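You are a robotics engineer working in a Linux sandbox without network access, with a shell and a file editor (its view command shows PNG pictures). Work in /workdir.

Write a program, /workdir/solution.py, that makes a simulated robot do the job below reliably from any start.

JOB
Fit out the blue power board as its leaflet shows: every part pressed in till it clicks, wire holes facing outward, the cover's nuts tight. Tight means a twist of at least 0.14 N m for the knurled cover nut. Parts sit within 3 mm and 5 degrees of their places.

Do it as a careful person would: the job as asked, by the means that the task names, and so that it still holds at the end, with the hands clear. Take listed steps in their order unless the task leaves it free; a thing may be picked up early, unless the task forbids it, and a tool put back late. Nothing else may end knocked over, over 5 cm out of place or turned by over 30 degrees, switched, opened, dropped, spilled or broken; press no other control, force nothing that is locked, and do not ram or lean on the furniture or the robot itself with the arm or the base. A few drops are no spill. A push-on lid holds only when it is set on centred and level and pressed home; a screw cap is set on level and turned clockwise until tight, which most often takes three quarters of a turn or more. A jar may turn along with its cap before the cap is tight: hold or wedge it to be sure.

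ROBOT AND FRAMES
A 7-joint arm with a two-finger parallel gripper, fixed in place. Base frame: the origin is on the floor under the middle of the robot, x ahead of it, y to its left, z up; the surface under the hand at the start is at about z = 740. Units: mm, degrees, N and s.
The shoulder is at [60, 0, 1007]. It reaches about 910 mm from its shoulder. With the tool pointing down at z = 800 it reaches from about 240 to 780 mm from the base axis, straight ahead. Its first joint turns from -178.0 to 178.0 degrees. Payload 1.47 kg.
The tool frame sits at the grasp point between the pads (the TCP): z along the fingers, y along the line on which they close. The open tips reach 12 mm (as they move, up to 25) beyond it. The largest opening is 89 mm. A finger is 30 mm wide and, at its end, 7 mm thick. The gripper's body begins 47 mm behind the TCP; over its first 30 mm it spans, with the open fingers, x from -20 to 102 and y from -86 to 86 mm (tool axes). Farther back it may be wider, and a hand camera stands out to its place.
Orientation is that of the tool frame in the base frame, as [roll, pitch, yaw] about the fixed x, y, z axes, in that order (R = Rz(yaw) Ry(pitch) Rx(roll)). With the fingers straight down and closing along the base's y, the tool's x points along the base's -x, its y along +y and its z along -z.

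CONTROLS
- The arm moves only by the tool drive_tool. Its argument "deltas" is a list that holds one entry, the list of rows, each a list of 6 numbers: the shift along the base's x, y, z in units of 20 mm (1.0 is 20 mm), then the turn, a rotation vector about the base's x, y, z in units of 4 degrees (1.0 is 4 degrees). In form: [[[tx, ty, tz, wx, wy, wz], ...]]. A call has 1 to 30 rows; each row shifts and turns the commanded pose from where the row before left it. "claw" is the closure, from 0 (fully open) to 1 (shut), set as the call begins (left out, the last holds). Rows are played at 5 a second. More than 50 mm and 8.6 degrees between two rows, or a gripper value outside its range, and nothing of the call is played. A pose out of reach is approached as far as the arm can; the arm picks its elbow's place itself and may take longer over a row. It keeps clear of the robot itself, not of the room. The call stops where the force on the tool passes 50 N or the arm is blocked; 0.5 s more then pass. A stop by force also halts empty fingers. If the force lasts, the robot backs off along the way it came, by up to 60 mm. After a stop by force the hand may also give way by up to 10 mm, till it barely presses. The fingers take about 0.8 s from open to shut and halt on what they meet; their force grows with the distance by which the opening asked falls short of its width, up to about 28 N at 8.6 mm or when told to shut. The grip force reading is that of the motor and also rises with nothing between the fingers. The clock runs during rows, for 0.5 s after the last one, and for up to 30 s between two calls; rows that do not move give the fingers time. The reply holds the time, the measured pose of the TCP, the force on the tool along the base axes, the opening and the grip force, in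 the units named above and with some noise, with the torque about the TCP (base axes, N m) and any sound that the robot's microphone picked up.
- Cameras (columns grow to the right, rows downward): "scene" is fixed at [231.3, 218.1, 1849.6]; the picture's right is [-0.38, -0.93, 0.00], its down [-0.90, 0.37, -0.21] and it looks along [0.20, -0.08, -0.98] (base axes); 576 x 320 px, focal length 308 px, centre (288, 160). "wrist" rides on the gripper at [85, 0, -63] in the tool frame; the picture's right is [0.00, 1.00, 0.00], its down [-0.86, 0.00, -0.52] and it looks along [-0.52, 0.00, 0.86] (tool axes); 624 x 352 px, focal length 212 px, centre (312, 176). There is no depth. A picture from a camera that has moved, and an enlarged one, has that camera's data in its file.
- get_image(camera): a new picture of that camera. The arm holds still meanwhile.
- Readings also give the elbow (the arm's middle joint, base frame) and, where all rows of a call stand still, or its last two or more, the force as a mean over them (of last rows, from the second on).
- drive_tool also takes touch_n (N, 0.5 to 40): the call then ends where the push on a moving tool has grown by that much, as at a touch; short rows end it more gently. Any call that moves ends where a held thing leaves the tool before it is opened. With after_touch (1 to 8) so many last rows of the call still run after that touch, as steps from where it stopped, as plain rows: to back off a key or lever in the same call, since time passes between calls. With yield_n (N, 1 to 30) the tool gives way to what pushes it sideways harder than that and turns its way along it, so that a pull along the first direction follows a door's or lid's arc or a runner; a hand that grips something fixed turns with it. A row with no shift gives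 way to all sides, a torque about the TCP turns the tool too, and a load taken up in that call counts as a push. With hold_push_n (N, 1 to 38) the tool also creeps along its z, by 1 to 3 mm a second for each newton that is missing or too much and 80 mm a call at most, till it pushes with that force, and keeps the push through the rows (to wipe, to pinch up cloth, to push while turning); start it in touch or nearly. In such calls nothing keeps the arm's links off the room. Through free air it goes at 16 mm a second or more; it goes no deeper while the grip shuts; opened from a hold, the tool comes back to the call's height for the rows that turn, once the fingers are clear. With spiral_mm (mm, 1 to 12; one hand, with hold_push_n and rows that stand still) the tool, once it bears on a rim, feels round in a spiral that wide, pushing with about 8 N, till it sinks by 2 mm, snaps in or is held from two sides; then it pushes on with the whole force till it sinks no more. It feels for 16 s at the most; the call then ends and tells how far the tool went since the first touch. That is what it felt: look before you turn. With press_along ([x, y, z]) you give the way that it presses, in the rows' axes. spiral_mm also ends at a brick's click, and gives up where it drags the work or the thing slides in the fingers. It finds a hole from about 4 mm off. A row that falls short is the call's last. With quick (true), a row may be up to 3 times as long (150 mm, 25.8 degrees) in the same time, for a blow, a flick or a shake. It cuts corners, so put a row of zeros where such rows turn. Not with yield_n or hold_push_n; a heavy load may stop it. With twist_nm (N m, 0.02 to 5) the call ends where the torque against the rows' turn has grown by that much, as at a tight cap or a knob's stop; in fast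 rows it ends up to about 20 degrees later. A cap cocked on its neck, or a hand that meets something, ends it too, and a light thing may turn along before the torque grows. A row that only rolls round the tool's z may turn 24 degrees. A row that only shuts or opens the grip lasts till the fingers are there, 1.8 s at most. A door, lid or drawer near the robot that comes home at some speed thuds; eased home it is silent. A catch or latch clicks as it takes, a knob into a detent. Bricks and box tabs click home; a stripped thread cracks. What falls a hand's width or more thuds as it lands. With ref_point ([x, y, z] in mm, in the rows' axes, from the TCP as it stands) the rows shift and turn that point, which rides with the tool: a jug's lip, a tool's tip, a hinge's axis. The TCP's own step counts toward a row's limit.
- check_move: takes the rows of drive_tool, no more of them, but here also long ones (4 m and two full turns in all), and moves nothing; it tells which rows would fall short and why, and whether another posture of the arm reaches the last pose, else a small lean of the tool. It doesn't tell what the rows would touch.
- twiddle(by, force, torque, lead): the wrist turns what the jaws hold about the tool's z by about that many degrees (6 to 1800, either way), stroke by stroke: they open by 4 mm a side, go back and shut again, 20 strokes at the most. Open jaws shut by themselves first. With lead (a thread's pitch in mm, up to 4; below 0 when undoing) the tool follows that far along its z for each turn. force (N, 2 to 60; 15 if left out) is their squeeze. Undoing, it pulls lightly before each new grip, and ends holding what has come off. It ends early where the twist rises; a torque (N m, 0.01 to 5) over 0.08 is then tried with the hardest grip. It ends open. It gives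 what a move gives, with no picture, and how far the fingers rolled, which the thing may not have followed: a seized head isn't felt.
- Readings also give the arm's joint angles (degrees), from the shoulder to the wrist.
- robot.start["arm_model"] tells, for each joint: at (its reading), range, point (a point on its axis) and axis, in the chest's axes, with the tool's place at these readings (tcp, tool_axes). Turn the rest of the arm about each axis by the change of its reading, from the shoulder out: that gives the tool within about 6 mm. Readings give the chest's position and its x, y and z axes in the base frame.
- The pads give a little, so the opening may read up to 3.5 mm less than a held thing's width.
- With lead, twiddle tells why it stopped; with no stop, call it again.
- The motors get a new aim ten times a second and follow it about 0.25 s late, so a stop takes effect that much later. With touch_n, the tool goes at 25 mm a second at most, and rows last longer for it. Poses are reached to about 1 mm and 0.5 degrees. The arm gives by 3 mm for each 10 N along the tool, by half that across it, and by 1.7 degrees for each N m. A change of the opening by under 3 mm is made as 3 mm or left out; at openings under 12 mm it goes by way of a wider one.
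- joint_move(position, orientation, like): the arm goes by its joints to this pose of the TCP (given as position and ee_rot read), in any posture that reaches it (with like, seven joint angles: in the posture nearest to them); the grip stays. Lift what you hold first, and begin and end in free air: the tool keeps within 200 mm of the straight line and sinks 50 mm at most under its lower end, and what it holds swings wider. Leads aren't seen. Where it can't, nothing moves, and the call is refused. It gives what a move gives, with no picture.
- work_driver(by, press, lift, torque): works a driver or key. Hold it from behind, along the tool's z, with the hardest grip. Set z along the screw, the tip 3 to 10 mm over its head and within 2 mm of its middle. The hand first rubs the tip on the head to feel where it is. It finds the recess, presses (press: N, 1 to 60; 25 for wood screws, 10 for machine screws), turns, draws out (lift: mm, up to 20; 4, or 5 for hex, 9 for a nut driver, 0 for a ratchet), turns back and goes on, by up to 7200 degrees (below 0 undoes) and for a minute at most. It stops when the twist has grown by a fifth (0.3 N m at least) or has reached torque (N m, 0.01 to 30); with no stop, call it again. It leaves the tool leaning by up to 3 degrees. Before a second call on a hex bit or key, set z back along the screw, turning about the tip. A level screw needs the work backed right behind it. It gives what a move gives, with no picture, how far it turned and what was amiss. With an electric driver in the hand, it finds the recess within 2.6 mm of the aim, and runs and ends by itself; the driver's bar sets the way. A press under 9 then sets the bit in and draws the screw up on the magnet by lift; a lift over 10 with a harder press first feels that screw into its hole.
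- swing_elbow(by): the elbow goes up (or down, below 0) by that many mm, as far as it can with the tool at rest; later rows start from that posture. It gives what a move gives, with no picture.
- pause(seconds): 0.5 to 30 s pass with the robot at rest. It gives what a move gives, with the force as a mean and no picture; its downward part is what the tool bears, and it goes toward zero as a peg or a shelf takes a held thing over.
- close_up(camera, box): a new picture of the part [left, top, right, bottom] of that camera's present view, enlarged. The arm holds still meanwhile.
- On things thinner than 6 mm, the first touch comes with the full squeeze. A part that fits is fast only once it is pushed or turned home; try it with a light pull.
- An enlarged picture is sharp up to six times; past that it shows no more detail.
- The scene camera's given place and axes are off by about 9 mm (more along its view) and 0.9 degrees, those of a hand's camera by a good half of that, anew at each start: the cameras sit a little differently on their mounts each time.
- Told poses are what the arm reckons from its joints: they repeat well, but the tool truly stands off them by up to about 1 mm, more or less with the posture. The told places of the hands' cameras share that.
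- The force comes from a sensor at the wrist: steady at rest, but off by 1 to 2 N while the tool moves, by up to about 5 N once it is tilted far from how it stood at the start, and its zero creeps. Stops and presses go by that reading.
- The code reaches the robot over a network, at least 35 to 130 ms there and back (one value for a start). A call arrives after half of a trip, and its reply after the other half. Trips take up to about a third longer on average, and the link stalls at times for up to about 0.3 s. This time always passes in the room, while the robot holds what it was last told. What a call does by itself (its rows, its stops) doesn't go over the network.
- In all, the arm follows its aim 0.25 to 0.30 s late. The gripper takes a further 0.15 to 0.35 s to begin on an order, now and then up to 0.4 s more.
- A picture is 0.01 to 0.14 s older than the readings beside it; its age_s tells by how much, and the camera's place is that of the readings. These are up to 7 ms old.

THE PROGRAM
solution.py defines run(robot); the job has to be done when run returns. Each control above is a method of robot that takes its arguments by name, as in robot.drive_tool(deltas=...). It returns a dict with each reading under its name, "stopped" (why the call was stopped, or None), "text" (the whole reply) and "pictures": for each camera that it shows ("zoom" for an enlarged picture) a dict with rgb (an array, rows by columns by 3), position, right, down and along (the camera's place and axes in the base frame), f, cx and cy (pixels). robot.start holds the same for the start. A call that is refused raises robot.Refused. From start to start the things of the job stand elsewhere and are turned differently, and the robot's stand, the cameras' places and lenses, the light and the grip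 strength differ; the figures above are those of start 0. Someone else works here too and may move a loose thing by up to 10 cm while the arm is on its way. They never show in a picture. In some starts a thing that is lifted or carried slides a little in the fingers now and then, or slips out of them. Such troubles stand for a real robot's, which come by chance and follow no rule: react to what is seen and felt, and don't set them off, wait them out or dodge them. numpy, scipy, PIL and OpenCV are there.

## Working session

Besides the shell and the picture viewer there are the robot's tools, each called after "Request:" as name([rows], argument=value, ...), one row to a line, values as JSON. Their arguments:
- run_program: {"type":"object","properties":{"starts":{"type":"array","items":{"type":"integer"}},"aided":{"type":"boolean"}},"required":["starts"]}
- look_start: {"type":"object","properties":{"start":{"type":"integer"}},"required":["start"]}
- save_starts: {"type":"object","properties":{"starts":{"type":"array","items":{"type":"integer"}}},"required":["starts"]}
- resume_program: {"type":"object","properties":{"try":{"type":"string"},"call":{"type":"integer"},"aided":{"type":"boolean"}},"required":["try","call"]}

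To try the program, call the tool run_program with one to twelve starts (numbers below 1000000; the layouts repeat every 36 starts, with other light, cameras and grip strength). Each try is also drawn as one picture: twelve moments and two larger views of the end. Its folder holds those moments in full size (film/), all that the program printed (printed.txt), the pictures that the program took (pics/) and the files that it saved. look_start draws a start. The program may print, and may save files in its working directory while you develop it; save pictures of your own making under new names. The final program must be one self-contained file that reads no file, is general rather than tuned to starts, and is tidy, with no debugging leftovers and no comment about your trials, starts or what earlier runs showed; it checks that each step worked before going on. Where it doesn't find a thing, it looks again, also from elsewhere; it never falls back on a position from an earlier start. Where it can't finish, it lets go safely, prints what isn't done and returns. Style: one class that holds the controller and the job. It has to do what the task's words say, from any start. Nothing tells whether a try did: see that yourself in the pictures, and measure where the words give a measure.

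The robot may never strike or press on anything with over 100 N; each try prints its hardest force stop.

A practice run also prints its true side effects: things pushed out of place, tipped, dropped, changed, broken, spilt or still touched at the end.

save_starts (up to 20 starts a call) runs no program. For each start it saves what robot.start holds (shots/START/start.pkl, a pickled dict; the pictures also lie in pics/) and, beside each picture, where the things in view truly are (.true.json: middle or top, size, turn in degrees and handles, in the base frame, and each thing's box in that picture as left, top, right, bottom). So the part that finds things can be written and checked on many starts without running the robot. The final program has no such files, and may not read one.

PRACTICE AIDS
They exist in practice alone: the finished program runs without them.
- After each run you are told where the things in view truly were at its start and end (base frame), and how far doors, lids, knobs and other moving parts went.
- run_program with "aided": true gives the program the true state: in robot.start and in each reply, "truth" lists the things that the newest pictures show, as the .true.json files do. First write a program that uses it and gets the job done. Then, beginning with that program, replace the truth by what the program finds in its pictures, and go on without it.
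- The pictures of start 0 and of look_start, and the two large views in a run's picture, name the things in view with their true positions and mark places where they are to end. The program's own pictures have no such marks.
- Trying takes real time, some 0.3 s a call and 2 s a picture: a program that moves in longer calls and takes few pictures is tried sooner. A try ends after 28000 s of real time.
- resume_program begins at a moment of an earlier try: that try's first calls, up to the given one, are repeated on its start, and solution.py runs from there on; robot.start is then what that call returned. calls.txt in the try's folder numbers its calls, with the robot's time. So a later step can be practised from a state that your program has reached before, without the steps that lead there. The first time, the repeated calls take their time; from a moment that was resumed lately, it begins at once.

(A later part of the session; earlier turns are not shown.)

```bash
cd /workdir; cat dev/src/a_geom.py dev/src/b_shape.py dev/src/c_models.py
```

```text
"""Fits out the blue power board: fuses, cover, nuts, relays, buzzer, module and terminals."""
from functools import lru_cache
from itertools import product
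from types import SimpleNamespace as Record

import cv2
import numpy as np
from scipy import ndimage
from scipy.optimize import linear_sum_assignment
from scipy.spatial.transform import Rotation

# ---------------------------------------------------------------- poses (4 x 4, mm and degrees)

X, Y, Z = np.eye(3)


def turn(vector):
    """The rotation matrix of a rotation vector, or of several."""
    return Rotation.from_rotvec(vector, degrees=True).as_matrix()


def turn_vector(matrix):
    return Rotation.from_matrix(matrix).as_rotvec(degrees=True)


def pose(position=(0, 0, 0), rotation=None):
    position = np.asarray(position, float)
    rotation = np.eye(3) if rotation is None else np.asarray(rotation)
    out = np.zeros(np.broadcast_shapes(position.shape[:-1], rotation.shape[:-2]) + (4, 4))
    out[..., :3, :3], out[..., :3, 3], out[..., 3, 3] = rotation, position, 1
    return out


def flat_pose(x, y, z, yaw):
    return pose((x, y, z), turn(Z * yaw))


def inverse(frame):
    return np.linalg.inv(frame)


def carry(frame, points):
    """Points of a frame, or of several frames, in the outer frame."""
    points = np.asarray(points, float)
    if points.ndim == 1:
        return frame[..., :3, :3] @ points + frame[..., :3, 3]
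    if frame.ndim == 2:
        return points @ frame[:3, :3].T + frame[:3, 3]
    rows = frame[..., :3, :].reshape(-1, 4) @ np.vstack([points.T, np.ones(len(points))])
    return np.swapaxes(rows.reshape(frame.shape[:-2] + (3, len(points))), -1, -2)


def shifted(frame, shift):
    return pose(frame[..., :3, 3] + shift, frame[..., :3, :3])


def unit(vector):
    return vector / np.maximum(np.linalg.norm(vector, axis=-1, keepdims=True), 1e-9)


def length(vector):
    return np.linalg.norm(vector, axis=-1)


def angle_between(a, b):
    return np.degrees(np.arccos(np.clip(np.sum(unit(a) * unit(b), -1), -1, 1)))


def yaw_of(frame):
    return np.degrees(np.arctan2(frame[..., 1, 0], frame[..., 0, 0]))


def gap(a, b):
    """How far apart two poses are: mm and degrees."""
    return length(a[:3, 3] - b[:3, 3]), length(turn_vector(a[:3, :3] @ b[:3, :3].T))


def aligning(a, b):
    """The smallest rotation that takes direction a to direction b."""
    return turn(unit(np.cross(a, b)) * angle_between(a, b))


# ---------------------------------------------------------------- shapes
# A shape is a list of sample points on its edges and of the boxes that fill it. A row of edge
# samples holds: point, tangent, the two faces' normals, fillet radius, kind, length stood for.

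CREASE, LIMB, MARK, PIN = range(4)


def edge(a, b, n1, n2, step, kind=CREASE, fillet=0.0):
    a, b = np.asarray(a, float), np.asarray(b, float)
    count = max(1, int(round(length(b - a) / step + 0.013)))
    points = a + (b - a) * ((np.arange(count) + 0.5) / count)[:, None]
    rest = np.r_[unit(b - a), n1, n2, fillet, kind, length(b - a) / count]
    return np.c_[points, np.tile(rest, (count, 1))]


def box_edges(low, high, step, fillet=0.0, floor=True, corner=0.0):
    """The edges of a box; without the floor's if it grows out of something."""
    ends = np.array([low, high], float) + np.array([[fillet], [-fillet]])
    rows = []
    for along in range(3):
        i, j = (along + 1) % 3, (along + 2) % 3
        for si in (0, 1):
            for sj in (0, 1):
                if along == 2 and corner or not floor and (i == 2 and not si or j == 2 and not sj):
                    continue
                a, b = ends[0].copy(), ends[1].copy()
                a[i] = b[i] = ends[si, i]
                a[j] = b[j] = ends[sj, j]
                a[along] += corner
                b[along] -= corner
                rows.append(edge(a, b, np.eye(3)[i] * (2 * si - 1), np.eye(3)[j] * (2 * sj - 1),
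                                 step, CREASE, fillet))
    return np.vstack(rows)


def outline(corners, normal, step, kind=MARK, closed=True):
    """A line drawn on a face, or the rim of a thin blade, which shows from both sides."""
    corners, normal = np.asarray(corners, float), np.asarray(normal, float)
    pairs = list(zip(corners, np.roll(corners, -1, 0)))[:None if closed else -1]
    other = -normal if kind == PIN else normal
    return np.vstack([edge(a, b, normal, other, step, kind) for a, b in pairs])


def rectangle(x, y, z, wide, deep, step):
    signs = np.array([(-1, -1), (1, -1), (1, 1), (-1, 1)]) / 2
    return outline([(x + a * wide, y + b * deep, z) for a, b in signs], Z, step)


def circle(x, y, z, radius, step, normal=Z, rim=False, fillet=0.0):
    count = max(8, int(round(2 * np.pi * round(radius) / step)))
    a = np.arange(count) * 2 * np.pi / count
    out = np.c_[np.cos(a), np.sin(a), np.zeros(count)]
    face = np.tile(normal, (count, 1))
    points = np.array([x, y, z]) + out * (radius - fillet) - face * fillet
    rest = np.tile([fillet, CREASE if rim else MARK, 2 * np.pi * radius / count], (count, 1))
    return np.c_[points, np.cross(Z, out), face, out if rim else face, rest]


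def cylinder_edges(x, y, z0, z1, radius, step, fillet=0.0, floor=True):
    rows = [circle(x, y, z1, radius, step, Z, True, fillet)]
    if floor:
        rows.append(circle(x, y, z0, radius, step, -Z, True, fillet))
    for a in np.arange(0, 360, 15):
        at = np.array([x, y, 0]) + turn(Z * a)[:, 0] * radius
        rows.append(edge(at + Z * (z0 + fillet), at + Z * (z1 - fillet), turn(Z * (a - 7.5))[:, 0],
                         turn(Z * (a + 7.5))[:, 0], step, LIMB))
    return np.vstack(rows)


def block(x, y, z0, z1, wide, deep):
    return [(x - wide / 2, y - deep / 2, z0), (x + wide / 2, y + deep / 2, z1)]


def disc_blocks(x, y, z0, z1, radius):
    """Boxes that together nearly fill a cylinder."""
    return [block(x, y, z0, z1, 2 * radius * np.cos(a), 2 * radius * np.sin(a))
            for a in np.radians([20, 45, 70])]


def box_points(box, step):
    """Points on the faces of a box."""
    low, high = np.asarray(box, float)
    lines = [np.linspace(a, b, max(2, int(np.ceil((b - a) / step)) + 1)) for a, b in zip(low, high)]
    points = np.stack(np.meshgrid(*lines), -1).reshape(-1, 3)
    return points[((points == low) | (points == high)).any(1)]


def make_shape(rows, boxes, **extra):
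    rows = np.vstack(rows)
    return Record(points=rows[:, :3], tangent=rows[:, 3:6], n1=rows[:, 6:9], n2=rows[:, 9:12],
                  fillet=rows[:, 12], kind=rows[:, 13].astype(int), span=rows[:, 14],
                  boxes=np.array(boxes, float).reshape(-1, 2, 3), **extra)


def hidden(points, eye, boxes, shrink=0.25):
    """Which points lie behind or in one of the boxes, seen from the eye."""
    if not len(boxes) or not len(points):
        return np.zeros(len(points), bool)
    ray = (eye - points).astype(np.float32)
    ray[np.abs(ray) < 1e-6] = 1e-6
    near = np.zeros((len(points), len(boxes)), np.float32)
    far = np.ones_like(near)
    for k in range(3):
        a = (boxes[:, 0, k] + shrink - points[:, k, None]).astype(np.float32) / ray[:, k, None]
        b = (boxes[:, 1, k] - shrink - points[:, k, None]).astype(np.float32) / ray[:, k, None]
        near, far = np.maximum(near, np.minimum(a, b)), np.minimum(far, np.maximum(a, b))
    return (near < far).any(1)


def seen_edges(shape, eye):
    """The edge samples that show from the eye (shape's frame): index, point, is it a contour."""
    ray = unit(eye - shape.points)
    f1, f2 = np.sum(shape.n1 * ray, 1), np.sum(shape.n2 * ray, 1)
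    contour = f1 * f2 <= 0
    shown = np.maximum(f1, f2) > np.where(shape.kind == MARK, 0.2, 0)
    shown &= (contour | (shape.kind != LIMB)) & (np.abs(np.sum(shape.tangent * ray, 1)) < 0.96)
    index = np.flatnonzero(shown)
    middle = unit(shape.n1[index] + shape.n2[index])
    side = unit(np.cross(ray[index], shape.tangent[index]))
    side *= np.sign(np.sum(side * middle, 1))[:, None]
    fillet = shape.fillet[index, None]
    points = shape.points[index] + np.where(contour[index, None], side, middle) * fillet
    clear = ~hidden(shape.points[index] + (shape.n1[index] + shape.n2[index]) * fillet, eye, shape.boxes)
    return index[clear], points[clear], contour[index[clear]]


# ---------------------------------------------------------------- the kit
# The board's frame lies on the table under its middle, with x along the rows as the leaflet shows
# them and y toward the relays. A part's frame is in the middle of its body's underside, and has
# the board's axes once the part is fitted.

TABLE = 740.0
FUSE_SEATS = [(-86 + 24 * k, 0, 17.0) for k in range(6)]
RELAY_SEATS = [(-98 + 46 * k, 47, 21.1) for k in range(4)]
BUZZER_SEAT, MODULE_SEAT = (100, -8, 16.6), (94, 42, 17.3)
TERMINAL_SOCKETS = {6: (-90, -48, 16.2), 2: (-45, -48, 16.2), 4: (-2, -48, 16.2), 3: (42, -48, 16.2),
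                    5: (90, -48, 16.2)}
STUDS, STUD_TOP, SHOULDER, COVER_REST = (-113, 61), 50.0, 33.6, 21.6
POCKETS = {3: (-52, -35), 2: (0, -35), 4: (52, -35), 6: (-42, 12), 5: (42, 12)}
TRAY_TOP, POCKET_TOP = 6.0, 15.0


def solid_shape(solids, rows, step, extra=(), **more):
    """A shape of boxes, each with the options of its edges, and of further edges and boxes."""
    edges = [box_edges(*box, step, **options) for box, options in solids]
    return make_shape(edges + rows, [box for box, _ in solids] + list(extra), **more)


def board_shape():
    solids = [(block(0, 0, 0, 6, 256, 146), dict(corner=7, fillet=0.5)),
              (block(0, 0, 6, 7.6, 246, 136), dict(corner=2, floor=False))]
    sockets = [(seat, 30) for seat in RELAY_SEATS] + [(seat, 21) for seat in FUSE_SEATS]
    for (x, y, z), wide in sockets + [(MODULE_SEAT, 38), (BUZZER_SEAT, 21.7)]:
        solids.append((block(x, y, 7.6, z, wide, wide), dict(fillet=0.3)))
    rows = [rectangle(x, y + side, z, 1.7, 6.0, 3) for x, y, z in FUSE_SEATS for side in (-4.6, 4.6)]
    for poles, (x, y, z) in TERMINAL_SOCKETS.items():
        solids.append((block(x, y, 7.6, z, 5.08 * poles + 7.3, 12.4), {}))
        rows.append(rectangle(x, y, z, 5.08 * poles + 3.5, 8.6, 3))
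    rows += [cylinder_edges(x, 0, SHOULDER, STUD_TOP, 2.5, 3, 0.8, False) for x in STUDS]
    rows += [circle(x, y, 9.2, 2.9, 2) for x in (-117, 117) for y in (-62, 62)]
    posts = [box for x in STUDS for box in disc_blocks(x, 0, 7.6, SHOULDER, 4.7) + disc_blocks(x, 0, 7, STUD_TOP, 2.5)]
    colours = {1: "blue", **{len(solids) - 1 - k: "green" for k in range(len(TERMINAL_SOCKETS))}}
    return solid_shape(solids, rows, 3, posts, size=(256, 146), plate=solid_shape(solids[:1], [], 4), nests=[],
                       colours=colours)


def tray_shape(size, nests, pegs=()):
    solids = [(block(0, 0, 0, TRAY_TOP, *size), dict(corner=7, fillet=0.5))]
    solids += [(block(x, y, TRAY_TOP, z, wide + 7.2, deep + 7.2), dict(floor=False)) for x, y, z, wide, deep in nests]
    solids += [(block(x, y, TRAY_TOP, 9.5, 3.4, 3.4), dict(floor=False)) for x, y in pegs]
    return solid_shape(solids, [rectangle(*nest, 3) for nest in nests], 3, size=size,
                       plate=solid_shape(solids[:1], [], 4), nests=nests)


def box_corners(box):
    return np.array([(x, y, z) for x in np.array(box)[:, 0] for y in np.array(box)[:, 1] for z in np.array(box)[:, 2]], float)


def part_shape(solids, rows, step, extra=(), body=None, hulls=None, alike=360, blades=(), metal=None, radial=False,
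               stands=True, caught=0.0):
    """A part. Its body is what the jaws take, its hulls have its colour and its blades the metal's.
    It looks the same when turned about its z by alike degrees; if radial, its body is round.
    Its socket keeps it upright once it is no more than caught above its seat."""
    shape = solid_shape(solids, rows + list(blades), step, extra, alike=alike, metal=metal, radial=radial,
                        stands=stands, caught=caught, blades=[samples[:, :3] for samples in blades])
    shape.body = np.array(body or solids[0][0], float)
    shape.hulls = hulls or [box_corners(shape.body)]
    shape.corners = np.vstack([box_corners(box) for box in shape.boxes])
    shape.middle = (shape.corners.min(0) + shape.corners.max(0)) / 2
    shape.core = 0.6 * box_corners(shape.body) + 0.4 * shape.body.mean(0)
    shape.radius = length(shape.corners - shape.middle).max()
    shape.pins = -shape.corners[:, 2].min()
    return shape


def drum(z0, z1, radius):
    return [np.vstack([circle(0, 0, z, radius, 4)[:, :3] for z in (z0, z1)])]


def blade(x, y, along, wide, long, tip, taper):
    bends = [(-wide, 0), (-wide, taper - long), (-tip, -long), (tip, -long), (wide, taper - long), (wide, 0)]
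    return outline([(x, y, 0) + along * a / 2 + Z * z for a, z in bends], np.cross(along, Z), 1.5, PIN, False)


def fuse_shape():
    solids = [(block(0, 0, 0, 10, 4.3, 18.5), dict(fillet=0.3)), (block(0, 0, 10, 12.3, 5.6, 19.1), dict(fillet=0.3))]
    blades = [blade(0, y, Y, 5.1, 6.6, 3.2, 1.6) for y in (-4.7, 4.7)]
    return part_shape(solids, [], 1.5, [block(0, 0, -6.6, 0, 0.45, 14.5)], block(0, 0, 0, 12.3, 5, 19), alike=180,
                      blades=blades, metal="grey", stands=False, caught=4.6)


def relay_shape():
    spots = [(-8.5, 0, Y), (8.5, 0, Y), (0, 8, X), (0, -8, Y)]
    return part_shape([(block(0, 0, 0, 25, 28, 28), dict(fillet=1.1))], [rectangle(0, -10.15, 25, 22, 3.2, 1.5)], 2,
                      [block(0, -1.4, -11, -10.6, 18, 20)], metal="brass", caught=5.5,
                      blades=[blade(x, y, way, 6.5, 11, 4.5, 1.3) for x, y, way in spots])


def terminal_shape(poles):
    long = 3.8 + 5.08 * poles
    solids = [(block(0, 0, 0, 14, long, 15), dict(fillet=0.7)), (block(0, 2, -6.6, 0, long - 1.8, 7.1), {})]
    tip = outline([(a * (long / 2 - 1.9), 2 + b * 2.55, -7.9) for a, b in ((-1, -1), (1, -1), (1, 1), (-1, 1))], -Z, 1.5)
    holes = [outline([(x - 1.5, -7.5, 4), (x + 1.5, -7.5, 4), (x + 1.5, -7.5, 8.6), (x - 1.5, -7.5, 8.6)], -Y, 1.5)
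             for x in 5.08 * (np.arange(poles) - (poles - 1) / 2)]
    return part_shape(solids, [tip] + holes, 1.5, [block(0, 2, -7.9, -6.6, long - 3.8, 5.1)], stands=False, caught=3.5,
                      hulls=[box_corners(solids[0][0]), box_corners(block(0, 2, -7.6, 0, long - 2, 6.9))])


def module_shape():
    fins = [(block(4.69 * k, 3.55, 10.2, 22.15, 1.5, 32.7), dict(floor=False)) for k in range(-4, 5)]
    pins = [cylinder_edges(x, y, -5.9, 0, 1, 1.5) for x, y in ((-12, 12), (-12, -12), (12, 5), (12, -5))]
    return part_shape([(block(0, 0, 0, 10.2, 40, 40), dict(fillet=0.85))] + fins, pins, 2.5,
                      [block(0, 0, -5.9, -5.5, 26, 26)], block(0, 0, 0, 22.15, 40, 40), caught=3.0)


def buzzer_shape():
    rows = [cylinder_edges(0, 0, 0, 15, 11.9, 2, 0.9), circle(0, 0, 15, 2, 1.5)]
    rows += [cylinder_edges(x, 0, -6, 0, 0.8, 1.5) for x in (-6, 6)]
    return part_shape([], rows, 2, disc_blocks(0, 0, 0, 15, 11.9) + [block(0, 0, -6, -5.6, 13.6, 1.6)],
                      block(0, 0, 0, 15, 23.8, 23.8), drum(0, 15, 11.8), 180, radial=True, caught=3.0)


def nut_shape():
    rows = [cylinder_edges(0, 0, 3.4, 12.4, 11.06, 2), circle(0, 0, 12.4, 2.5, 1.5), circle(0, 0, 0, 2.5, 1.5, -Z),
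            cylinder_edges(0, 0, 0, 3.4, 5.5, 2)]
    return part_shape([], rows, 2, disc_blocks(0, 0, 3.4, 12.4, 11.06) + disc_blocks(0, 0, 0, 3.4, 5.5),
                      block(0, 0, 3.4, 12.4, 22, 22), drum(3.4, 12.4, 11.06), 10, radial=True)


def cover_shape():
    rim = outline([(-97, -17, 15), (97, -17, 15), (97, 17, 15), (-97, 17, 15)], Z, 3, PIN)
    holes = [circle(x, 0, 15, 3, 1) for x in (-87, 87)]
    shape = part_shape([], [rim] + holes, 3, [block(0, 0, 0, 15, 194, 34)], block(0, 0, 0, 15, 194, 34), alike=180)
    shape.kind[:] = MARK
    return shape


BOARD = board_shape()
SMALL_TRAY = tray_shape((170, 216), [(-60 + 24 * k, -82, 13.6, 1.7, 15.8) for k in range(6)]
                        + [(x, y, POCKET_TOP, 2.7 + 5.08 * poles, 7.8) for poles, (x, y) in POCKETS.items()],
                        [(-30, 72), (30, 72)])
RELAY_TRAY = tray_shape((152, 200), [(x, y, 18, 22.6, 24.5) for x in (-38, 38) for y in (-70, -5)]
                        + [(-38, 62.5, 13.5, 28, 28), (38, 62.5, 13.5, 15.8, 3.6)])
FUSE, RELAY, MODULE, BUZZER, NUT, COVER = (fuse_shape(), relay_shape(), module_shape(), buzzer_shape(), nut_shape(),
                                           cover_shape())
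TERMINALS = {poles: terminal_shape(poles) for poles in TERMINAL_SOCKETS}


def job_parts():
    """The leaflet's steps, each a list of parts with their seats on the board."""
    def part(name, shape, colour, seat):
        return Record(name=name, shape=shape, colour=colour, seat=pose(seat), frame=None, fitted=False,
                      refuted=[], failed=[], aims=[], rounds=0, shoves=0, doubts=0)

    fuses = zip(("purple", "orange", "brown", "red", "blue", "yellow"), FUSE_SEATS)
    relays = zip(("black", "grey", "yellow", "teal"), RELAY_SEATS)
    return [[part(f"{colour} fuse", FUSE, colour, seat) for colour, seat in fuses],
            [part("cover", COVER, None, (np.mean(STUDS), 0, COVER_REST))],
            [part(f"{side} nut", NUT, "brass", (x, 0, COVER_REST + 15)) for side, x in zip(("left", "right"), STUDS)],
            [part(f"{colour} relay", RELAY, colour, seat) for colour, seat in relays],
            [part("buzzer", BUZZER, "black", BUZZER_SEAT), part("module", MODULE, "grey", MODULE_SEAT)],
            [part(f"{poles} pole terminal", TERMINALS[poles], "green", socket - 2 * Y)
             for poles, socket in TERMINAL_SOCKETS.items()]]


# ---------------------------------------------------------------- the hand, in the tool's frame

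WIDEST = 88.8  # the jaws' largest opening


def tip_of(opening):
    """How far the fingertips reach beyond the TCP; they move on an arc."""
    return np.sqrt(55 ** 2 - (opening / 2 - 9) ** 2) - 29.9


@lru_cache(maxsize=256)
def hand_boxes(opening):
    half, tip = opening / 2, tip_of(opening)
    side = [(15.7, half, half + 7, tip - 40, tip), (10.5, half + 7, half + 13, tip - 40, tip - 10.5),
            (18, half + 2, half + 20, tip - 55, tip - 38), (18, min(half, 14), half + 36, -77, tip - 54)]
    boxes = [[(-x, min(s * a, s * b), z0), (x, max(s * a, s * b), z1)] for x, a, b, z0, z1 in side for s in (-1, 1)]
    return np.array(boxes + [[(-20, -52, -77), (20, 52, -50)]])


HAND_REAR = [[(45, -24, -105), (104, 24, -48)], [(-42, -52, -150), (38, 52, -77)], [(-54.5, -28, -135), (-42, 28, -78)],
             [(-46, -46, -250), (46, 46, -150)]]


@lru_cache(maxsize=256)
def hand_points(opening):
    """Points all over the fingers, and over the rest of the hand with the camera and the flange."""
    boxes = list(hand_boxes(opening)) + HAND_REAR
    tips = np.vstack([box_points(box, 2.4) for box in boxes[:4]])
    rest = np.vstack([box_points(box, 7 if k < 8 else 12) for k, box in enumerate(boxes[4:])])
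    return tips[(tips[:, 2] > tips[:, 2].max() - 22) | (np.arange(len(tips)) % 3 == 0)], rest


def finger_shape(opening):
    """Those edges of the fingers that stand out against what lies behind them."""
    half, tip, rows = opening / 2, tip_of(opening) - 0.5, []
    for s in (-1, 1):
        rows += [edge((-14.6, s * half, tip - 32), (-14.6, s * half, tip - 5), -X, -s * Y, 1.5),
                 edge((-11, s * half, tip - 0.6), (11, s * half, tip - 0.6), Z, -s * Y, 1.5),
                 edge((15.7, s * (half + 6.9), tip - 9), (15.7, s * (half + 6.9), tip - 4), X, s * Y, 1),
                 edge((14.7, s * (half + 2.5), tip - 0.4), (14.7, s * (half + 5.5), tip - 0.4), X, Z, 1)]
    return make_shape(rows, [])
```

```bash
cd /workdir; cat dev/src/d_view.py dev/src/d_w_colour.py dev/src/e_search.py
```

```text
# ---------------------------------------------------------------- pictures and edge fitting

def camera_pose(picture):
    axes = Rotation.from_matrix(np.c_[picture["right"], picture["down"], picture["along"]])
    return pose(picture["position"], axes.as_matrix())


def make_view(picture, opening, tool, mount):
    """A picture of the hand camera, with the tool's pose and the camera's true place on the tool."""
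    rgb = np.asarray(picture["rgb"], np.uint8)
    soft = cv2.GaussianBlur(rgb.astype(np.float32), (0, 0), 0.9)
    level = cv2.GaussianBlur(soft.mean(2), (0, 0), 2.0)[..., None] + 25
    dx = cv2.Sobel(soft, cv2.CV_32F, 1, 0, scale=1 / 8) / level
    dy = cv2.Sobel(soft, cv2.CV_32F, 0, 1, scale=1 / 8) / level
    grain = max(0.002, float(np.percentile(length(dx[::3, ::3]), 35)))
    return Record(rgb=rgb, soft=soft, dx=dx, dy=dy, grain=grain, tool=tool, camera=tool @ mount,
                  opening=opening, f=float(picture["f"]), size=np.array(rgb.shape[1::-1]),
                  centre=np.array([picture["cx"], picture["cy"]]) - 0.5, screens=[])


def project(view, points):
    """Pixels and depths of points of the base frame."""
    local = (points - view.camera[:3, 3]) @ view.camera[:3, :3]
    depth = np.maximum(local[..., 2], 1.0)
    return local[..., :2] / depth[..., None] * view.f + view.centre, depth


def rays(view, pixels):
    local = (np.asarray(pixels, float) - view.centre) / view.f
    return unit(np.concatenate([local, np.ones(local.shape[:-1] + (1,))], -1)) @ view.camera[:3, :3].T


def on_level(view, pixels, z):
    """Where the rays of these pixels meet the level z."""
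    ray, eye = rays(view, pixels), view.camera[:3, 3]
    return eye + ray * ((z - eye[2]) / np.minimum(ray[..., 2], -1e-3))[..., None]


def sample(image, pixels):
    pixels = np.asarray(pixels, np.float32)
    flat = pixels.reshape(1, -1, 2) if pixels.ndim != 3 else pixels
    if not flat.size:
        return np.zeros(pixels.shape[:-1] + image.shape[2:], image.dtype)
    out = cv2.remap(image, flat[..., 0], flat[..., 1], cv2.INTER_LINEAR, borderMode=cv2.BORDER_REPLICATE)
    return out.reshape(pixels.shape[:-1] + image.shape[2:])


def in_sight(view, points, margin=3, hand=True):
    """Which points are in the picture and neither behind the hand nor behind a known thing."""
    pixels, depth = project(view, points)
    good = (depth > 20) & ((pixels > margin) & (pixels < view.size - 1 - margin)).all(-1)
    screens = view.screens + [(view.tool, hand_boxes(round(view.opening, 1)))] * hand
    for frame, boxes in screens:
        back = inverse(frame)
        good[good] = ~hidden(carry(back, points[good]), carry(back, view.camera[:3, 3]), boxes)
    return good


def find_edges(view, shape, frame, reach, hand=True):
    """Looks up to reach mm to both sides of each edge sample for the edge in the picture."""
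    eye = view.camera[:3, 3]
    index, points, contour = seen_edges(shape, carry(inverse(frame), eye))
    points = carry(frame, points)
    good = in_sight(view, points, hand=hand)
    index, points, contour = index[good], points[good], contour[good]
    across = unit(np.cross(points - eye, shape.tangent[index] @ frame[:3, :3].T))
    found = Record(index=index, points=points, across=across, contour=contour,
                   offset=np.zeros(len(index)), strength=np.zeros(len(index)), pixel=np.ones(len(index)))
    if not len(index):
        return found
    pixels, _ = project(view, points)
    normal = unit((across @ view.camera[:3, :3])[:, :2])
    scale = np.sum((project(view, points + 0.1 * across)[0] - pixels) * normal, 1) / 0.1
    half = int(np.ceil(max(2.0, reach * np.median(scale)))) + 1
    steps = np.arange(-half, half + 1)
    line = pixels[:, None] + steps[:, None] * normal[:, None]
    dx, dy = sample(view.dx, line), sample(view.dy, line)
    nx, ny = normal[:, 0, None, None], normal[:, 1, None, None]
    power = length(dx * nx + dy * ny)
    clean = np.maximum(power - 1.5 * length(dx * ny - dy * nx) - 1.5 * view.grain, 0)[:, 1:-1]
    peak = (power[:, 1:-1] >= power[:, :-2]) & (power[:, 1:-1] > power[:, 2:])
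    strength = peak * clean / (clean + 0.012)
    best = np.argmax(strength * np.exp(-(steps[1:-1] / (0.8 * half)) ** 2), 1)
    row = np.arange(len(best))
    a, b, c = power[row, best], power[row, best + 1], power[row, best + 2]
    fine = np.clip(0.5 * (a - c) / np.minimum(a - 2 * b + c, -1e-9), -0.5, 0.5)
    found.offset, found.strength, found.pixel = (steps[best + 1] + fine) / scale, strength[row, best], 1 / scale
    return found


def edge_weights(found, shape, reach):
    width = np.maximum(0.35 * reach, 0.6 * found.pixel)
    return (found.strength * shape.span[found.index] / (1 + (found.offset / width) ** 2) ** 2
            / (found.pixel ** 2 + 0.1 ** 2) * 0.1)


def levers(found, about):
    """How each edge sample moves across itself with a shift (mm) and a turn (degrees)."""
    return np.c_[found.across, np.radians(np.cross(found.points - about, found.across))]


def moved(frame, change):
    return pose(frame[:3, 3] + change[:3], turn(change[3:6]) @ frame[:3, :3])


def fit_shape(views, shape, frame, reaches=(2.5, 1.5, 0.8, 0.5), spread=(9, 9, 9, 20, 20, 20),
              axes=np.eye(3), slack=0.4):
    """Fits a shape's pose to the edges of the views. It stays near the given pose, within about
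    spread (mm, degrees, along axes); each view may be off by slack mm, as the arm is."""
    first, count = frame, len(views)
    both = np.kron(np.eye(2), axes)
    prior = np.zeros((6 + 3 * count,) * 2)
    prior[:6, :6] = both @ np.diag(1 / np.square(np.asarray(spread, float))) @ both.T
    prior[6:, 6:] = np.eye(3 * count) / (slack if count > 1 else 0.001) ** 2
    drift = np.zeros((count, 3))
    for reach in reaches:
        away = np.r_[frame[:3, 3] - first[:3, 3], turn_vector(frame[:3, :3] @ first[:3, :3].T), drift.ravel()]
        matrix, vector = prior.copy(), -prior @ away
        for k, view in enumerate(views):
            found = find_edges(view, shape, shifted(frame, drift[k]), reach)
            rows = np.zeros((len(found.index), len(vector)))
            rows[:, :6], rows[:, 6 + 3 * k:9 + 3 * k] = levers(found, frame[:3, 3]), found.across
            weighted = rows.T * edge_weights(found, shape, reach)
            matrix += weighted @ rows
            vector += weighted @ found.offset
        change = np.linalg.solve(matrix, vector)
        frame, drift = moved(frame, change), drift + change[6:].reshape(-1, 3)
    return frame, drift


def fit_mount(views, mount):
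    """The camera's true place on the tool, from pictures of the fingers at different openings."""
    shapes = [finger_shape(view.opening) for view in views]
    tries = np.mgrid[-10:10.1, -10:10.1, -22:22.1:2].reshape(3, -1).T @ mount[:3, :3].T
    score = 0
    for view, shape in zip(views, shapes):
        view.camera = view.tool @ mount
        power = np.minimum(np.hypot(length(view.dx), length(view.dy)), 0.08)
        dark = cv2.erode(view.soft.max(2), np.ones((5, 5), np.uint8)) < 90
        pixels = project(view, carry(view.tool, shape.points - tries[:, None]))[0]
        score = score + sample(cv2.GaussianBlur(power * dark, (0, 0), 2.0), pixels).mean(1)
    mount = shifted(mount, tries[np.argmax(score)])
    for reach in (2.0, 1.5, 1.0, 0.7, 0.5, 0.4, 0.3):
        matrix, vector, strength = np.diag([0.1] * 3 + [1.0] * 3), np.zeros(6), []
        for view, shape in zip(views, shapes):
            view.camera = view.tool @ mount
            found = find_edges(view, shape, view.tool, reach, hand=False)
            rows = -levers(found, view.camera[:3, 3]) @ np.kron(np.eye(2), view.tool[:3, :3])
            weighted = rows.T * edge_weights(found, shape, reach)
            matrix, vector = matrix + weighted @ rows, vector + weighted @ found.offset
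            strength += list(found.strength * (np.abs(found.offset) < 0.15))
        mount = moved(mount, np.linalg.solve(matrix, vector))
    return mount, np.mean(strength)


# ---------------------------------------------------------------- colours

# Red and blue against green, and the brightness against the table's, all as logarithms.
PALETTE = {"purple": (0.32, 0.56, 0.05), "orange": (0.57, -0.71, 0.36), "brown": (0.31, -0.31, -0.21),
           "red": (1.09, -0.09, 0.24), "blue": (-0.5, 0.5, 0.19), "yellow": (0.16, -1.35, 0.42),
           "teal": (-0.97, -0.02, -0.05), "green": (-0.79, -0.53, 0.16), "brass": (0.26, -0.9, 0.3),
           "grey": (-0.03, 0.01, -0.15), "black": (0.0, 0.0, -1.1)}
TABLE_TINT = np.array([0.82, 1.0, 1.11], np.float32)


def colour_cast(views):
    """The camera's colour cast and the table's brightness; the table fills most of these views."""
    smooth = np.vstack([view.soft[::4, ::4][length(view.dx[::4, ::4]) + length(view.dy[::4, ::4]) < 5 * view.grain]
                        for view in views])
    smooth = smooth[smooth[:, 1] > 60]
    tints = smooth / smooth[:, 1:2]
    tint = np.median(tints, 0)
    for reach in (0.12, 0.06, 0.03):
        tint = np.median(tints[length(tints - tint) < reach], 0)
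    return (tint / TABLE_TINT).astype(np.float32), float(np.median(smooth[length(tints - tint) < 0.06, 1]))


def chroma_of(rgb):
    """Red and blue against green, whatever the brightness."""
    logs = np.log(rgb + 10)
    return logs[..., ::2] - logs[..., 1:2]


def add_colours(view, cast, light):
    """Gives a view its true colours, and marks where it shows the bare table."""
    view.colour = view.soft / cast
    view.chroma = chroma_of(view.colour)
    view.tinge = cv2.GaussianBlur(view.chroma - chroma_of(view.colour[..., 1:2] * TABLE_TINT), (0, 0), 1.0)
    like = length(view.tinge) < 0.085
    view.light = float(np.median(view.colour[..., 1][like])) if like.mean() > 0.15 else light
    view.bare = like & (view.colour[..., 1] > 0.3 * view.light)
    view.likeness, view.backdrop, view.explained = {}, np.zeros(like.shape, np.uint8), np.zeros(like.shape, np.uint8)
    return view


def paint(image, view, points, value):
    """Fills the outline of these points in an image of the view's size."""
    pixels, depth = project(view, points)
    if (depth > 15).any():
        hull = cv2.convexHull(np.clip(pixels[depth > 15] * 4, -20000, 20000).astype(np.int32))
        cv2.fillConvexPoly(image, hull, value, shift=2)
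    return image


def open_mask(view):
    """Where the view isn't blocked by the hand."""
    if not hasattr(view, "open"):
        mask = np.ones(view.rgb.shape[:2], np.uint8)
        for box in hand_boxes(round(view.opening, 1)):
            paint(mask, view, carry(view.tool, box_points(box + [[-1], [1]], 6)), 0)
        view.open = mask > 0
    return view.open


def tone_of(colour):
    """A number for each colour that shows against the others; all greys are one."""
    return list(PALETTE).index("black" if colour in ("grey", None) else colour) + 1


def add_backdrop(view, things):
    """Marks the known things in a view: where they show, which edges are theirs, and what they hide."""
    view.likeness, view.screens = {}, []
    view.backdrop[:], view.explained[:] = 0, 0
    for thing in things:
        shape, frame = thing.shape, thing.frame
        middle, depth = project(view, frame[:3, 3])
        if (np.abs(middle - view.centre) > view.size / 2 + view.f / depth * np.abs(shape.boxes).max() * 1.5).any():
            continue
        view.screens.append((frame, shape.boxes))
        for k, box in enumerate(shape.boxes):
            paint(view.backdrop, view, carry(frame, box_corners(box + [[-0.7], [0.7]])),
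                  tone_of(shape.colours.get(k) if shape is BOARD else thing.colour))
        index, points, _ = seen_edges(shape, carry(inverse(frame), view.camera[:3, 3]))
        half = shape.tangent[index] * shape.span[index, None] / 2
        pixels, depths = project(view, carry(frame, np.stack([points - half, points + half], 1).reshape(-1, 3)))
        lines = np.round(pixels).astype(np.int32).reshape(-1, 2, 2)[(depths.reshape(-1, 2) > 20).all(1)]
        cv2.polylines(view.explained, list(lines), False, 1, int(round(min(12, 1 + 1.4 * view.f / depth))))
    return view


def likeness(view, colour):
    """How well each pixel fits a colour: 0 to 1, and a half where the backdrop has that colour too."""
    if colour not in view.likeness:
        wanted = np.array(PALETTE[colour][:2], np.float32)
        strength = length(wanted)
        if strength > 0.1:
            nearest = np.clip(view.chroma @ wanted / strength ** 2, 0.5, 1.35 if strength < 0.6 else 1.8)
            width = 0.08 + 0.1 * strength * np.maximum(nearest, 1)
            like = 1 / (1 + (length(view.chroma - nearest[..., None] * wanted) / width) ** 4)
            like *= np.clip(length(view.tinge) / 0.12 - 0.8, 0, 1)
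        else:
            like = 1 / (1 + (length(view.chroma) / 0.16) ** 4) * ~view.bare
        masked = (view.backdrop == tone_of(colour)) & ((colour != "grey") | (view.colour[..., 1] < 0.65 * view.light))
        view.likeness[colour] = np.where(masked, np.minimum(like, 0.52), like).astype(np.float32)
    return view.likeness[colour]


# ---------------------------------------------------------------- searching for a part's pose

BINS = 8


def ridges(view):
    """The strength (0 to 1) and the doubled direction of the edges in a view."""
    if not hasattr(view, "ridge"):
        tensor = [np.sum(a * b, 2) for a, b in ((view.dx, view.dx), (view.dy, view.dy), (view.dx, view.dy))]
        ridge = cv2.morphologyEx(np.sqrt(tensor[0] + tensor[1]), cv2.MORPH_TOPHAT, np.ones((7, 7), np.uint8))
        ridge = np.maximum(ridge - 2 * view.grain, 0)
        view.ridge, view.direction = ridge / (ridge + 0.012), np.arctan2(2 * tensor[2], tensor[0] - tensor[1])
    return np.where(view.explained, np.minimum(view.ridge, 0.3), view.ridge), view.direction


def make_patch(view, centre, radius, cell, colour):
    """The view about a point, one pixel to a cell (mm): the nearness of edges by direction, and the colour."""
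    middle, depth = project(view, centre)
    zoom, half = view.f / depth * cell, int(radius / cell)
    low = np.clip(middle - half * zoom - 4, 0, view.size - 2).astype(int)
    high = np.clip(middle + half * zoom + 4, low + 2, view.size).astype(int)
    window = np.s_[low[1]:high[1], low[0]:high[0]]
    ridge, direction = (image[window] for image in ridges(view))
    warp = np.c_[np.eye(2) * zoom, middle - half * zoom - low]
    grow, step = np.ones((int(zoom / 2) * 2 + 1,) * 2, np.uint8), np.ones((3, 3), np.uint8)

    def cut(image):
        return cv2.warpAffine(image.astype(np.float32), warp, (2 * half + 1,) * 2,
                              flags=cv2.INTER_LINEAR | cv2.WARP_INVERSE_MAP, borderValue=0.3)

    layers = []
    for k in range(BINS):
        layer = ridge * np.clip((np.cos(direction - 2 * np.pi * k / BINS) - 0.3) / 0.5, 0, 1)
        layer = cut(cv2.dilate(cv2.GaussianBlur(layer, (3, 3), 0.6), grow))
        near = cv2.dilate(layer, step)
        layers.append(np.maximum(layer, np.maximum(0.8 * near, 0.45 * cv2.dilate(near, step))))
    layers.append(cut(likeness(view, colour)[window]))
    return Record(view=view, layers=np.ravel(layers), middle=middle, zoom=zoom, half=half)


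@lru_cache(maxsize=None)
def sphere_points(count):
    k = np.arange(count) + 0.5
    z, a = 1 - 2 * k / count, np.pi * (1 + 5 ** 0.5) * k
    return np.c_[np.sqrt(1 - z * z) * np.cos(a), np.sqrt(1 - z * z) * np.sin(a), z]


def edge_worth(shape, index, contour):
    kind = shape.kind[index]
    return shape.span[index] * np.where(kind == PIN, 1.3, np.where(contour, 1.0, 0.5))


def aspects(shape, count=56):
    """For many directions of view, a fixed number of the edge samples that show, with their worth."""
    if not hasattr(shape, "aspects"):
        picks, worths = [], []
        for way in sphere_points(400):
            index, _, contour = seen_edges(shape, shape.middle + way * 200)
            total = np.cumsum(edge_worth(shape, index, contour))
            picks.append(index[np.searchsorted(total, (np.arange(count) + 0.5) / count * total[-1])])
            worths.append(total[-1])
        shape.aspects = np.array(picks), np.array(worths)
    return shape.aspects


def coarse_poses(patches, shape, rotations, places, keep):
    """Tries each rotation with the shape's middle at each place, and returns the best poses."""
    picks, worths = aspects(shape)
    centre, across = places.mean(0), np.swapaxes(rotations, 1, 2)
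    total = np.zeros((len(rotations), len(places)), np.float32)
    for patch in patches:
        view, size = patch.view, 2 * patch.half + 1
        aspect = np.argmax(unit(view.camera[:3, 3] - centre) @ rotations @ sphere_points(400).T, 1)
        index = picks[aspect]
        points = centre + (shape.points[index] - shape.middle) @ across
        pixels = project(view, points)[0]
        way = project(view, points + shape.tangent[index] @ across)[0] - pixels
        layer = np.round((np.arctan2(way[..., 1], way[..., 0]) / np.pi + 0.5) * BINS).astype(int) % BINS
        inner = project(view, centre + (shape.core - shape.middle) @ across)[0]
        shifts = np.round((project(view, places)[0] - project(view, centre)[0]) / patch.zoom).astype(int)
        shifts, which = np.unique(shifts[:, 1] * size + shifts[:, 0], return_inverse=True)
        means = []
        for spots, layers in ((pixels, layer), (inner, BINS)):
            cell = np.round((spots - patch.middle) / patch.zoom).astype(int) + patch.half
            cell = (layers * size + cell[..., 1]) * size + cell[..., 0]
            means.append(np.stack([patch.layers.take(cell + shift, mode="clip").mean(1) for shift in shifts], 1))
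        total += ((means[0] - 0.3) * (worths[aspect] / worths.mean())[:, None] ** 0.5 + 0.5 * means[1])[:, which]
    lowest = ((shape.corners - shape.middle) @ rotations[:, 2].T).min(0)[:, None] + places[:, 2]
    total[lowest < TABLE - 1 - shape.radius / 10] = -9
    poses = []
    for flat in np.argsort(-total, axis=None)[:1500]:
        r, p = np.unravel_index(flat, total.shape)
        if all(length(places[p] - place) > shape.radius / 3 or np.trace(rotations[r] @ other.T) < 2.86
               for place, other in poses):
            poses.append((places[p], rotations[r]))
            if len(poses) == keep:
                break
    return [pose(place - rotation @ shape.middle, rotation) for place, rotation in poses]


def edge_support(views, shape, frame, drift=None):
    """How well a pose explains the edges: a score to compare poses by, and the share that is found."""
    score, hit, whole = 0.0, 0.0, 1e-6
    for k, view in enumerate(views):
        found = find_edges(view, shape, frame if drift is None else shifted(frame, drift[k]), 0.7)
        match = found.strength * np.exp(-(found.offset / np.maximum(0.45, 1.2 * found.pixel)) ** 2)
        worth = edge_worth(shape, found.index, found.contour)
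        hit, whole = hit + worth @ match, whole + worth.sum()
        if view.screens:
            match = np.where(sample(view.explained, project(view, found.points)[0]), np.minimum(match, 0.45), match)
        score += worth @ (match - 0.3)
    return score / len(views), hit / whole


def silhouette(view, hulls, frame):
    mask = np.zeros(view.bare.shape, np.uint8)
    for hull in hulls:
        paint(mask, view, carry(frame, hull), 1)
    return (mask > 0) & open_mask(view)


def rate(views, shape, colour, frame, drift):
    """A pose with its score, the share of its edges that show, and how much of it has the colour."""
    score, share = edge_support(views, shape, frame, drift)
    fills = []
    for view, shift in zip(views, drift):
        body = silhouette(view, shape.hulls, shifted(frame, shift))
        area = np.sum(likeness(view, colour)[body] - 0.5)
        if shape.blades:
            area += np.sum(likeness(view, shape.metal)[silhouette(view, shape.blades, shifted(frame, shift)) & ~body] - 0.4)
        score += 0.6 * area * (project(view, frame[:3, 3])[1] / view.f) ** 2 / len(views)
        fills += [likeness(view, colour)[body].mean()] if body.any() else []
    sunk = TABLE - 1.5 - carry(frame, shape.corners)[:, 2].min()
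    return Record(shape=shape, colour=colour, frame=frame, drift=drift, share=share, fill=np.mean(fills or 0),
                  score=score - shape.radius * max(0, sunk))


def refine(views, shape, colour, frame, reach=2.5, **options):
    frame, drift = fit_shape(views, shape, frame, (reach, 0.65 * reach, 0.4 * reach, 0.8, 0.5), **options)
    return rate(views, shape, colour, frame, drift)


@lru_cache(maxsize=None)
def rotations_of(alike, resting):
    """Rotations in which a part lies or stands flat, or all rotations."""
    ups = [Z, -Z, X, Y, -X, -Y] if resting else sphere_points(150)
    if alike < 90:
        ups = [turn(Y * tilt)[:, 2] for tilt in range(0, 181, 90 if resting else 15)]
    elif alike == 180:
        ups = [up for up in ups if up[0] + 0.01 * up[1] >= 0]
    tilts = [aligning(up, Z) if up[2] > -0.999 else turn(X * 180) for up in ups]
    return np.array([turn(Z * yaw) @ tilt for tilt in tilts for yaw in range(0, 360, 10 if resting else 15)])


def grid_places(centre, radius, levels, step):
    line = np.arange(-int(radius / step), int(radius / step) + 1) * step
    return np.array([(centre[0] + a, centre[1] + b, z) for a in line for b in line for z in levels
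                     if a * a + b * b <= radius * radius + 1])


def match_part(views, shape, colour, spot, radius, thorough=True):
    """The pose of a part, with its middle within radius of a spot, that fits the views best."""
    cell = shape.radius / 15
    low = min(np.ptp(shape.corners, axis=0)) / 2
    levels = TABLE + np.arange(low, shape.radius * 0.7 + 12 + max(0, spot[2] - TABLE - 16), 2.6 * cell)
    centre = np.r_[spot[:2], levels.mean()]
    patches = [make_patch(view, centre, radius + 1.5 * shape.radius + 15, cell, colour) for view in views]
    frames = coarse_poses(patches, shape, rotations_of(shape.alike, True), grid_places(centre, radius, levels, 2 * cell), 7)
    best = max((refine(views, shape, colour, frame, 2.5 * cell) for frame in frames), key=lambda found: found.score)
    if thorough:
        middle = carry(best.frame, shape.middle)
        places = grid_places(middle, 3.2 * cell, middle[2] + np.array([-2, 0, 2]) * cell, 2 * cell)
        frames = coarse_poses(patches, shape, rotations_of(shape.alike, False), places, 6)
        best = max([best] + [refine(views, shape, colour, frame, 2.5 * cell) for frame in frames], key=lambda found: found.score)
    return best


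def best_turn(views, found):
    """Tries a found part in the other rotations that give it nearly the same outline."""
    shape, middle = found.shape, found.shape.body.mean(0)
    swaps = [pose(middle - rotation @ middle, rotation) for rotation in Rotation.create_group("O").as_matrix()
             if np.allclose(np.abs(rotation) @ np.ptp(shape.body, axis=0), np.ptp(shape.body, axis=0), atol=3.1)
             and np.trace(rotation) < 2.9 and (shape.alike == 360 or rotation[2, 2] < 0.5)]
    others = [refine(views, shape, found.colour, found.frame @ swap, 2.0) for swap in swaps]
    ranked = sorted([found] + others, key=lambda other: -other.score)
    rivals = [other.score for other in ranked if gap(other.frame, ranked[0].frame)[1] > 45]
    ranked[0].lead = ranked[0].score - max(rivals, default=-99)
    return ranked[0]


def shade_of(views, found):
    """A found part's own colour, in the palette's terms; a vivid one shows best where it is deepest."""
    shades = []
    for view, shift in zip(views, found.drift):
        mask = silhouette(view, found.shape.hulls, shifted(found.frame, shift))
        if mask.sum() > 20:
            depth = length(view.chroma)
            mask &= depth >= np.percentile(depth[mask], 0 if tone_of(found.colour) == tone_of(None) else 55)
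            shades.append(np.r_[np.median(view.chroma[mask], 0), np.log(np.median(view.colour[mask].max(1)) / view.light)])
    return np.median(shades, 0) if shades else np.zeros(3)


def colour_gap(shade, colour):
    wanted = np.array(PALETTE[colour])
    paler = np.clip(shade[:2] @ wanted[:2] / max(wanted[:2] @ wanted[:2], 0.01), 0.75, 1.25)
    return np.hypot(length(shade[:2] - paler * wanted[:2]), (0.25 if wanted[:2] @ wanted[:2] > 0.01 else 0.5) * (shade[2] + 0.06 - wanted[2]))
```

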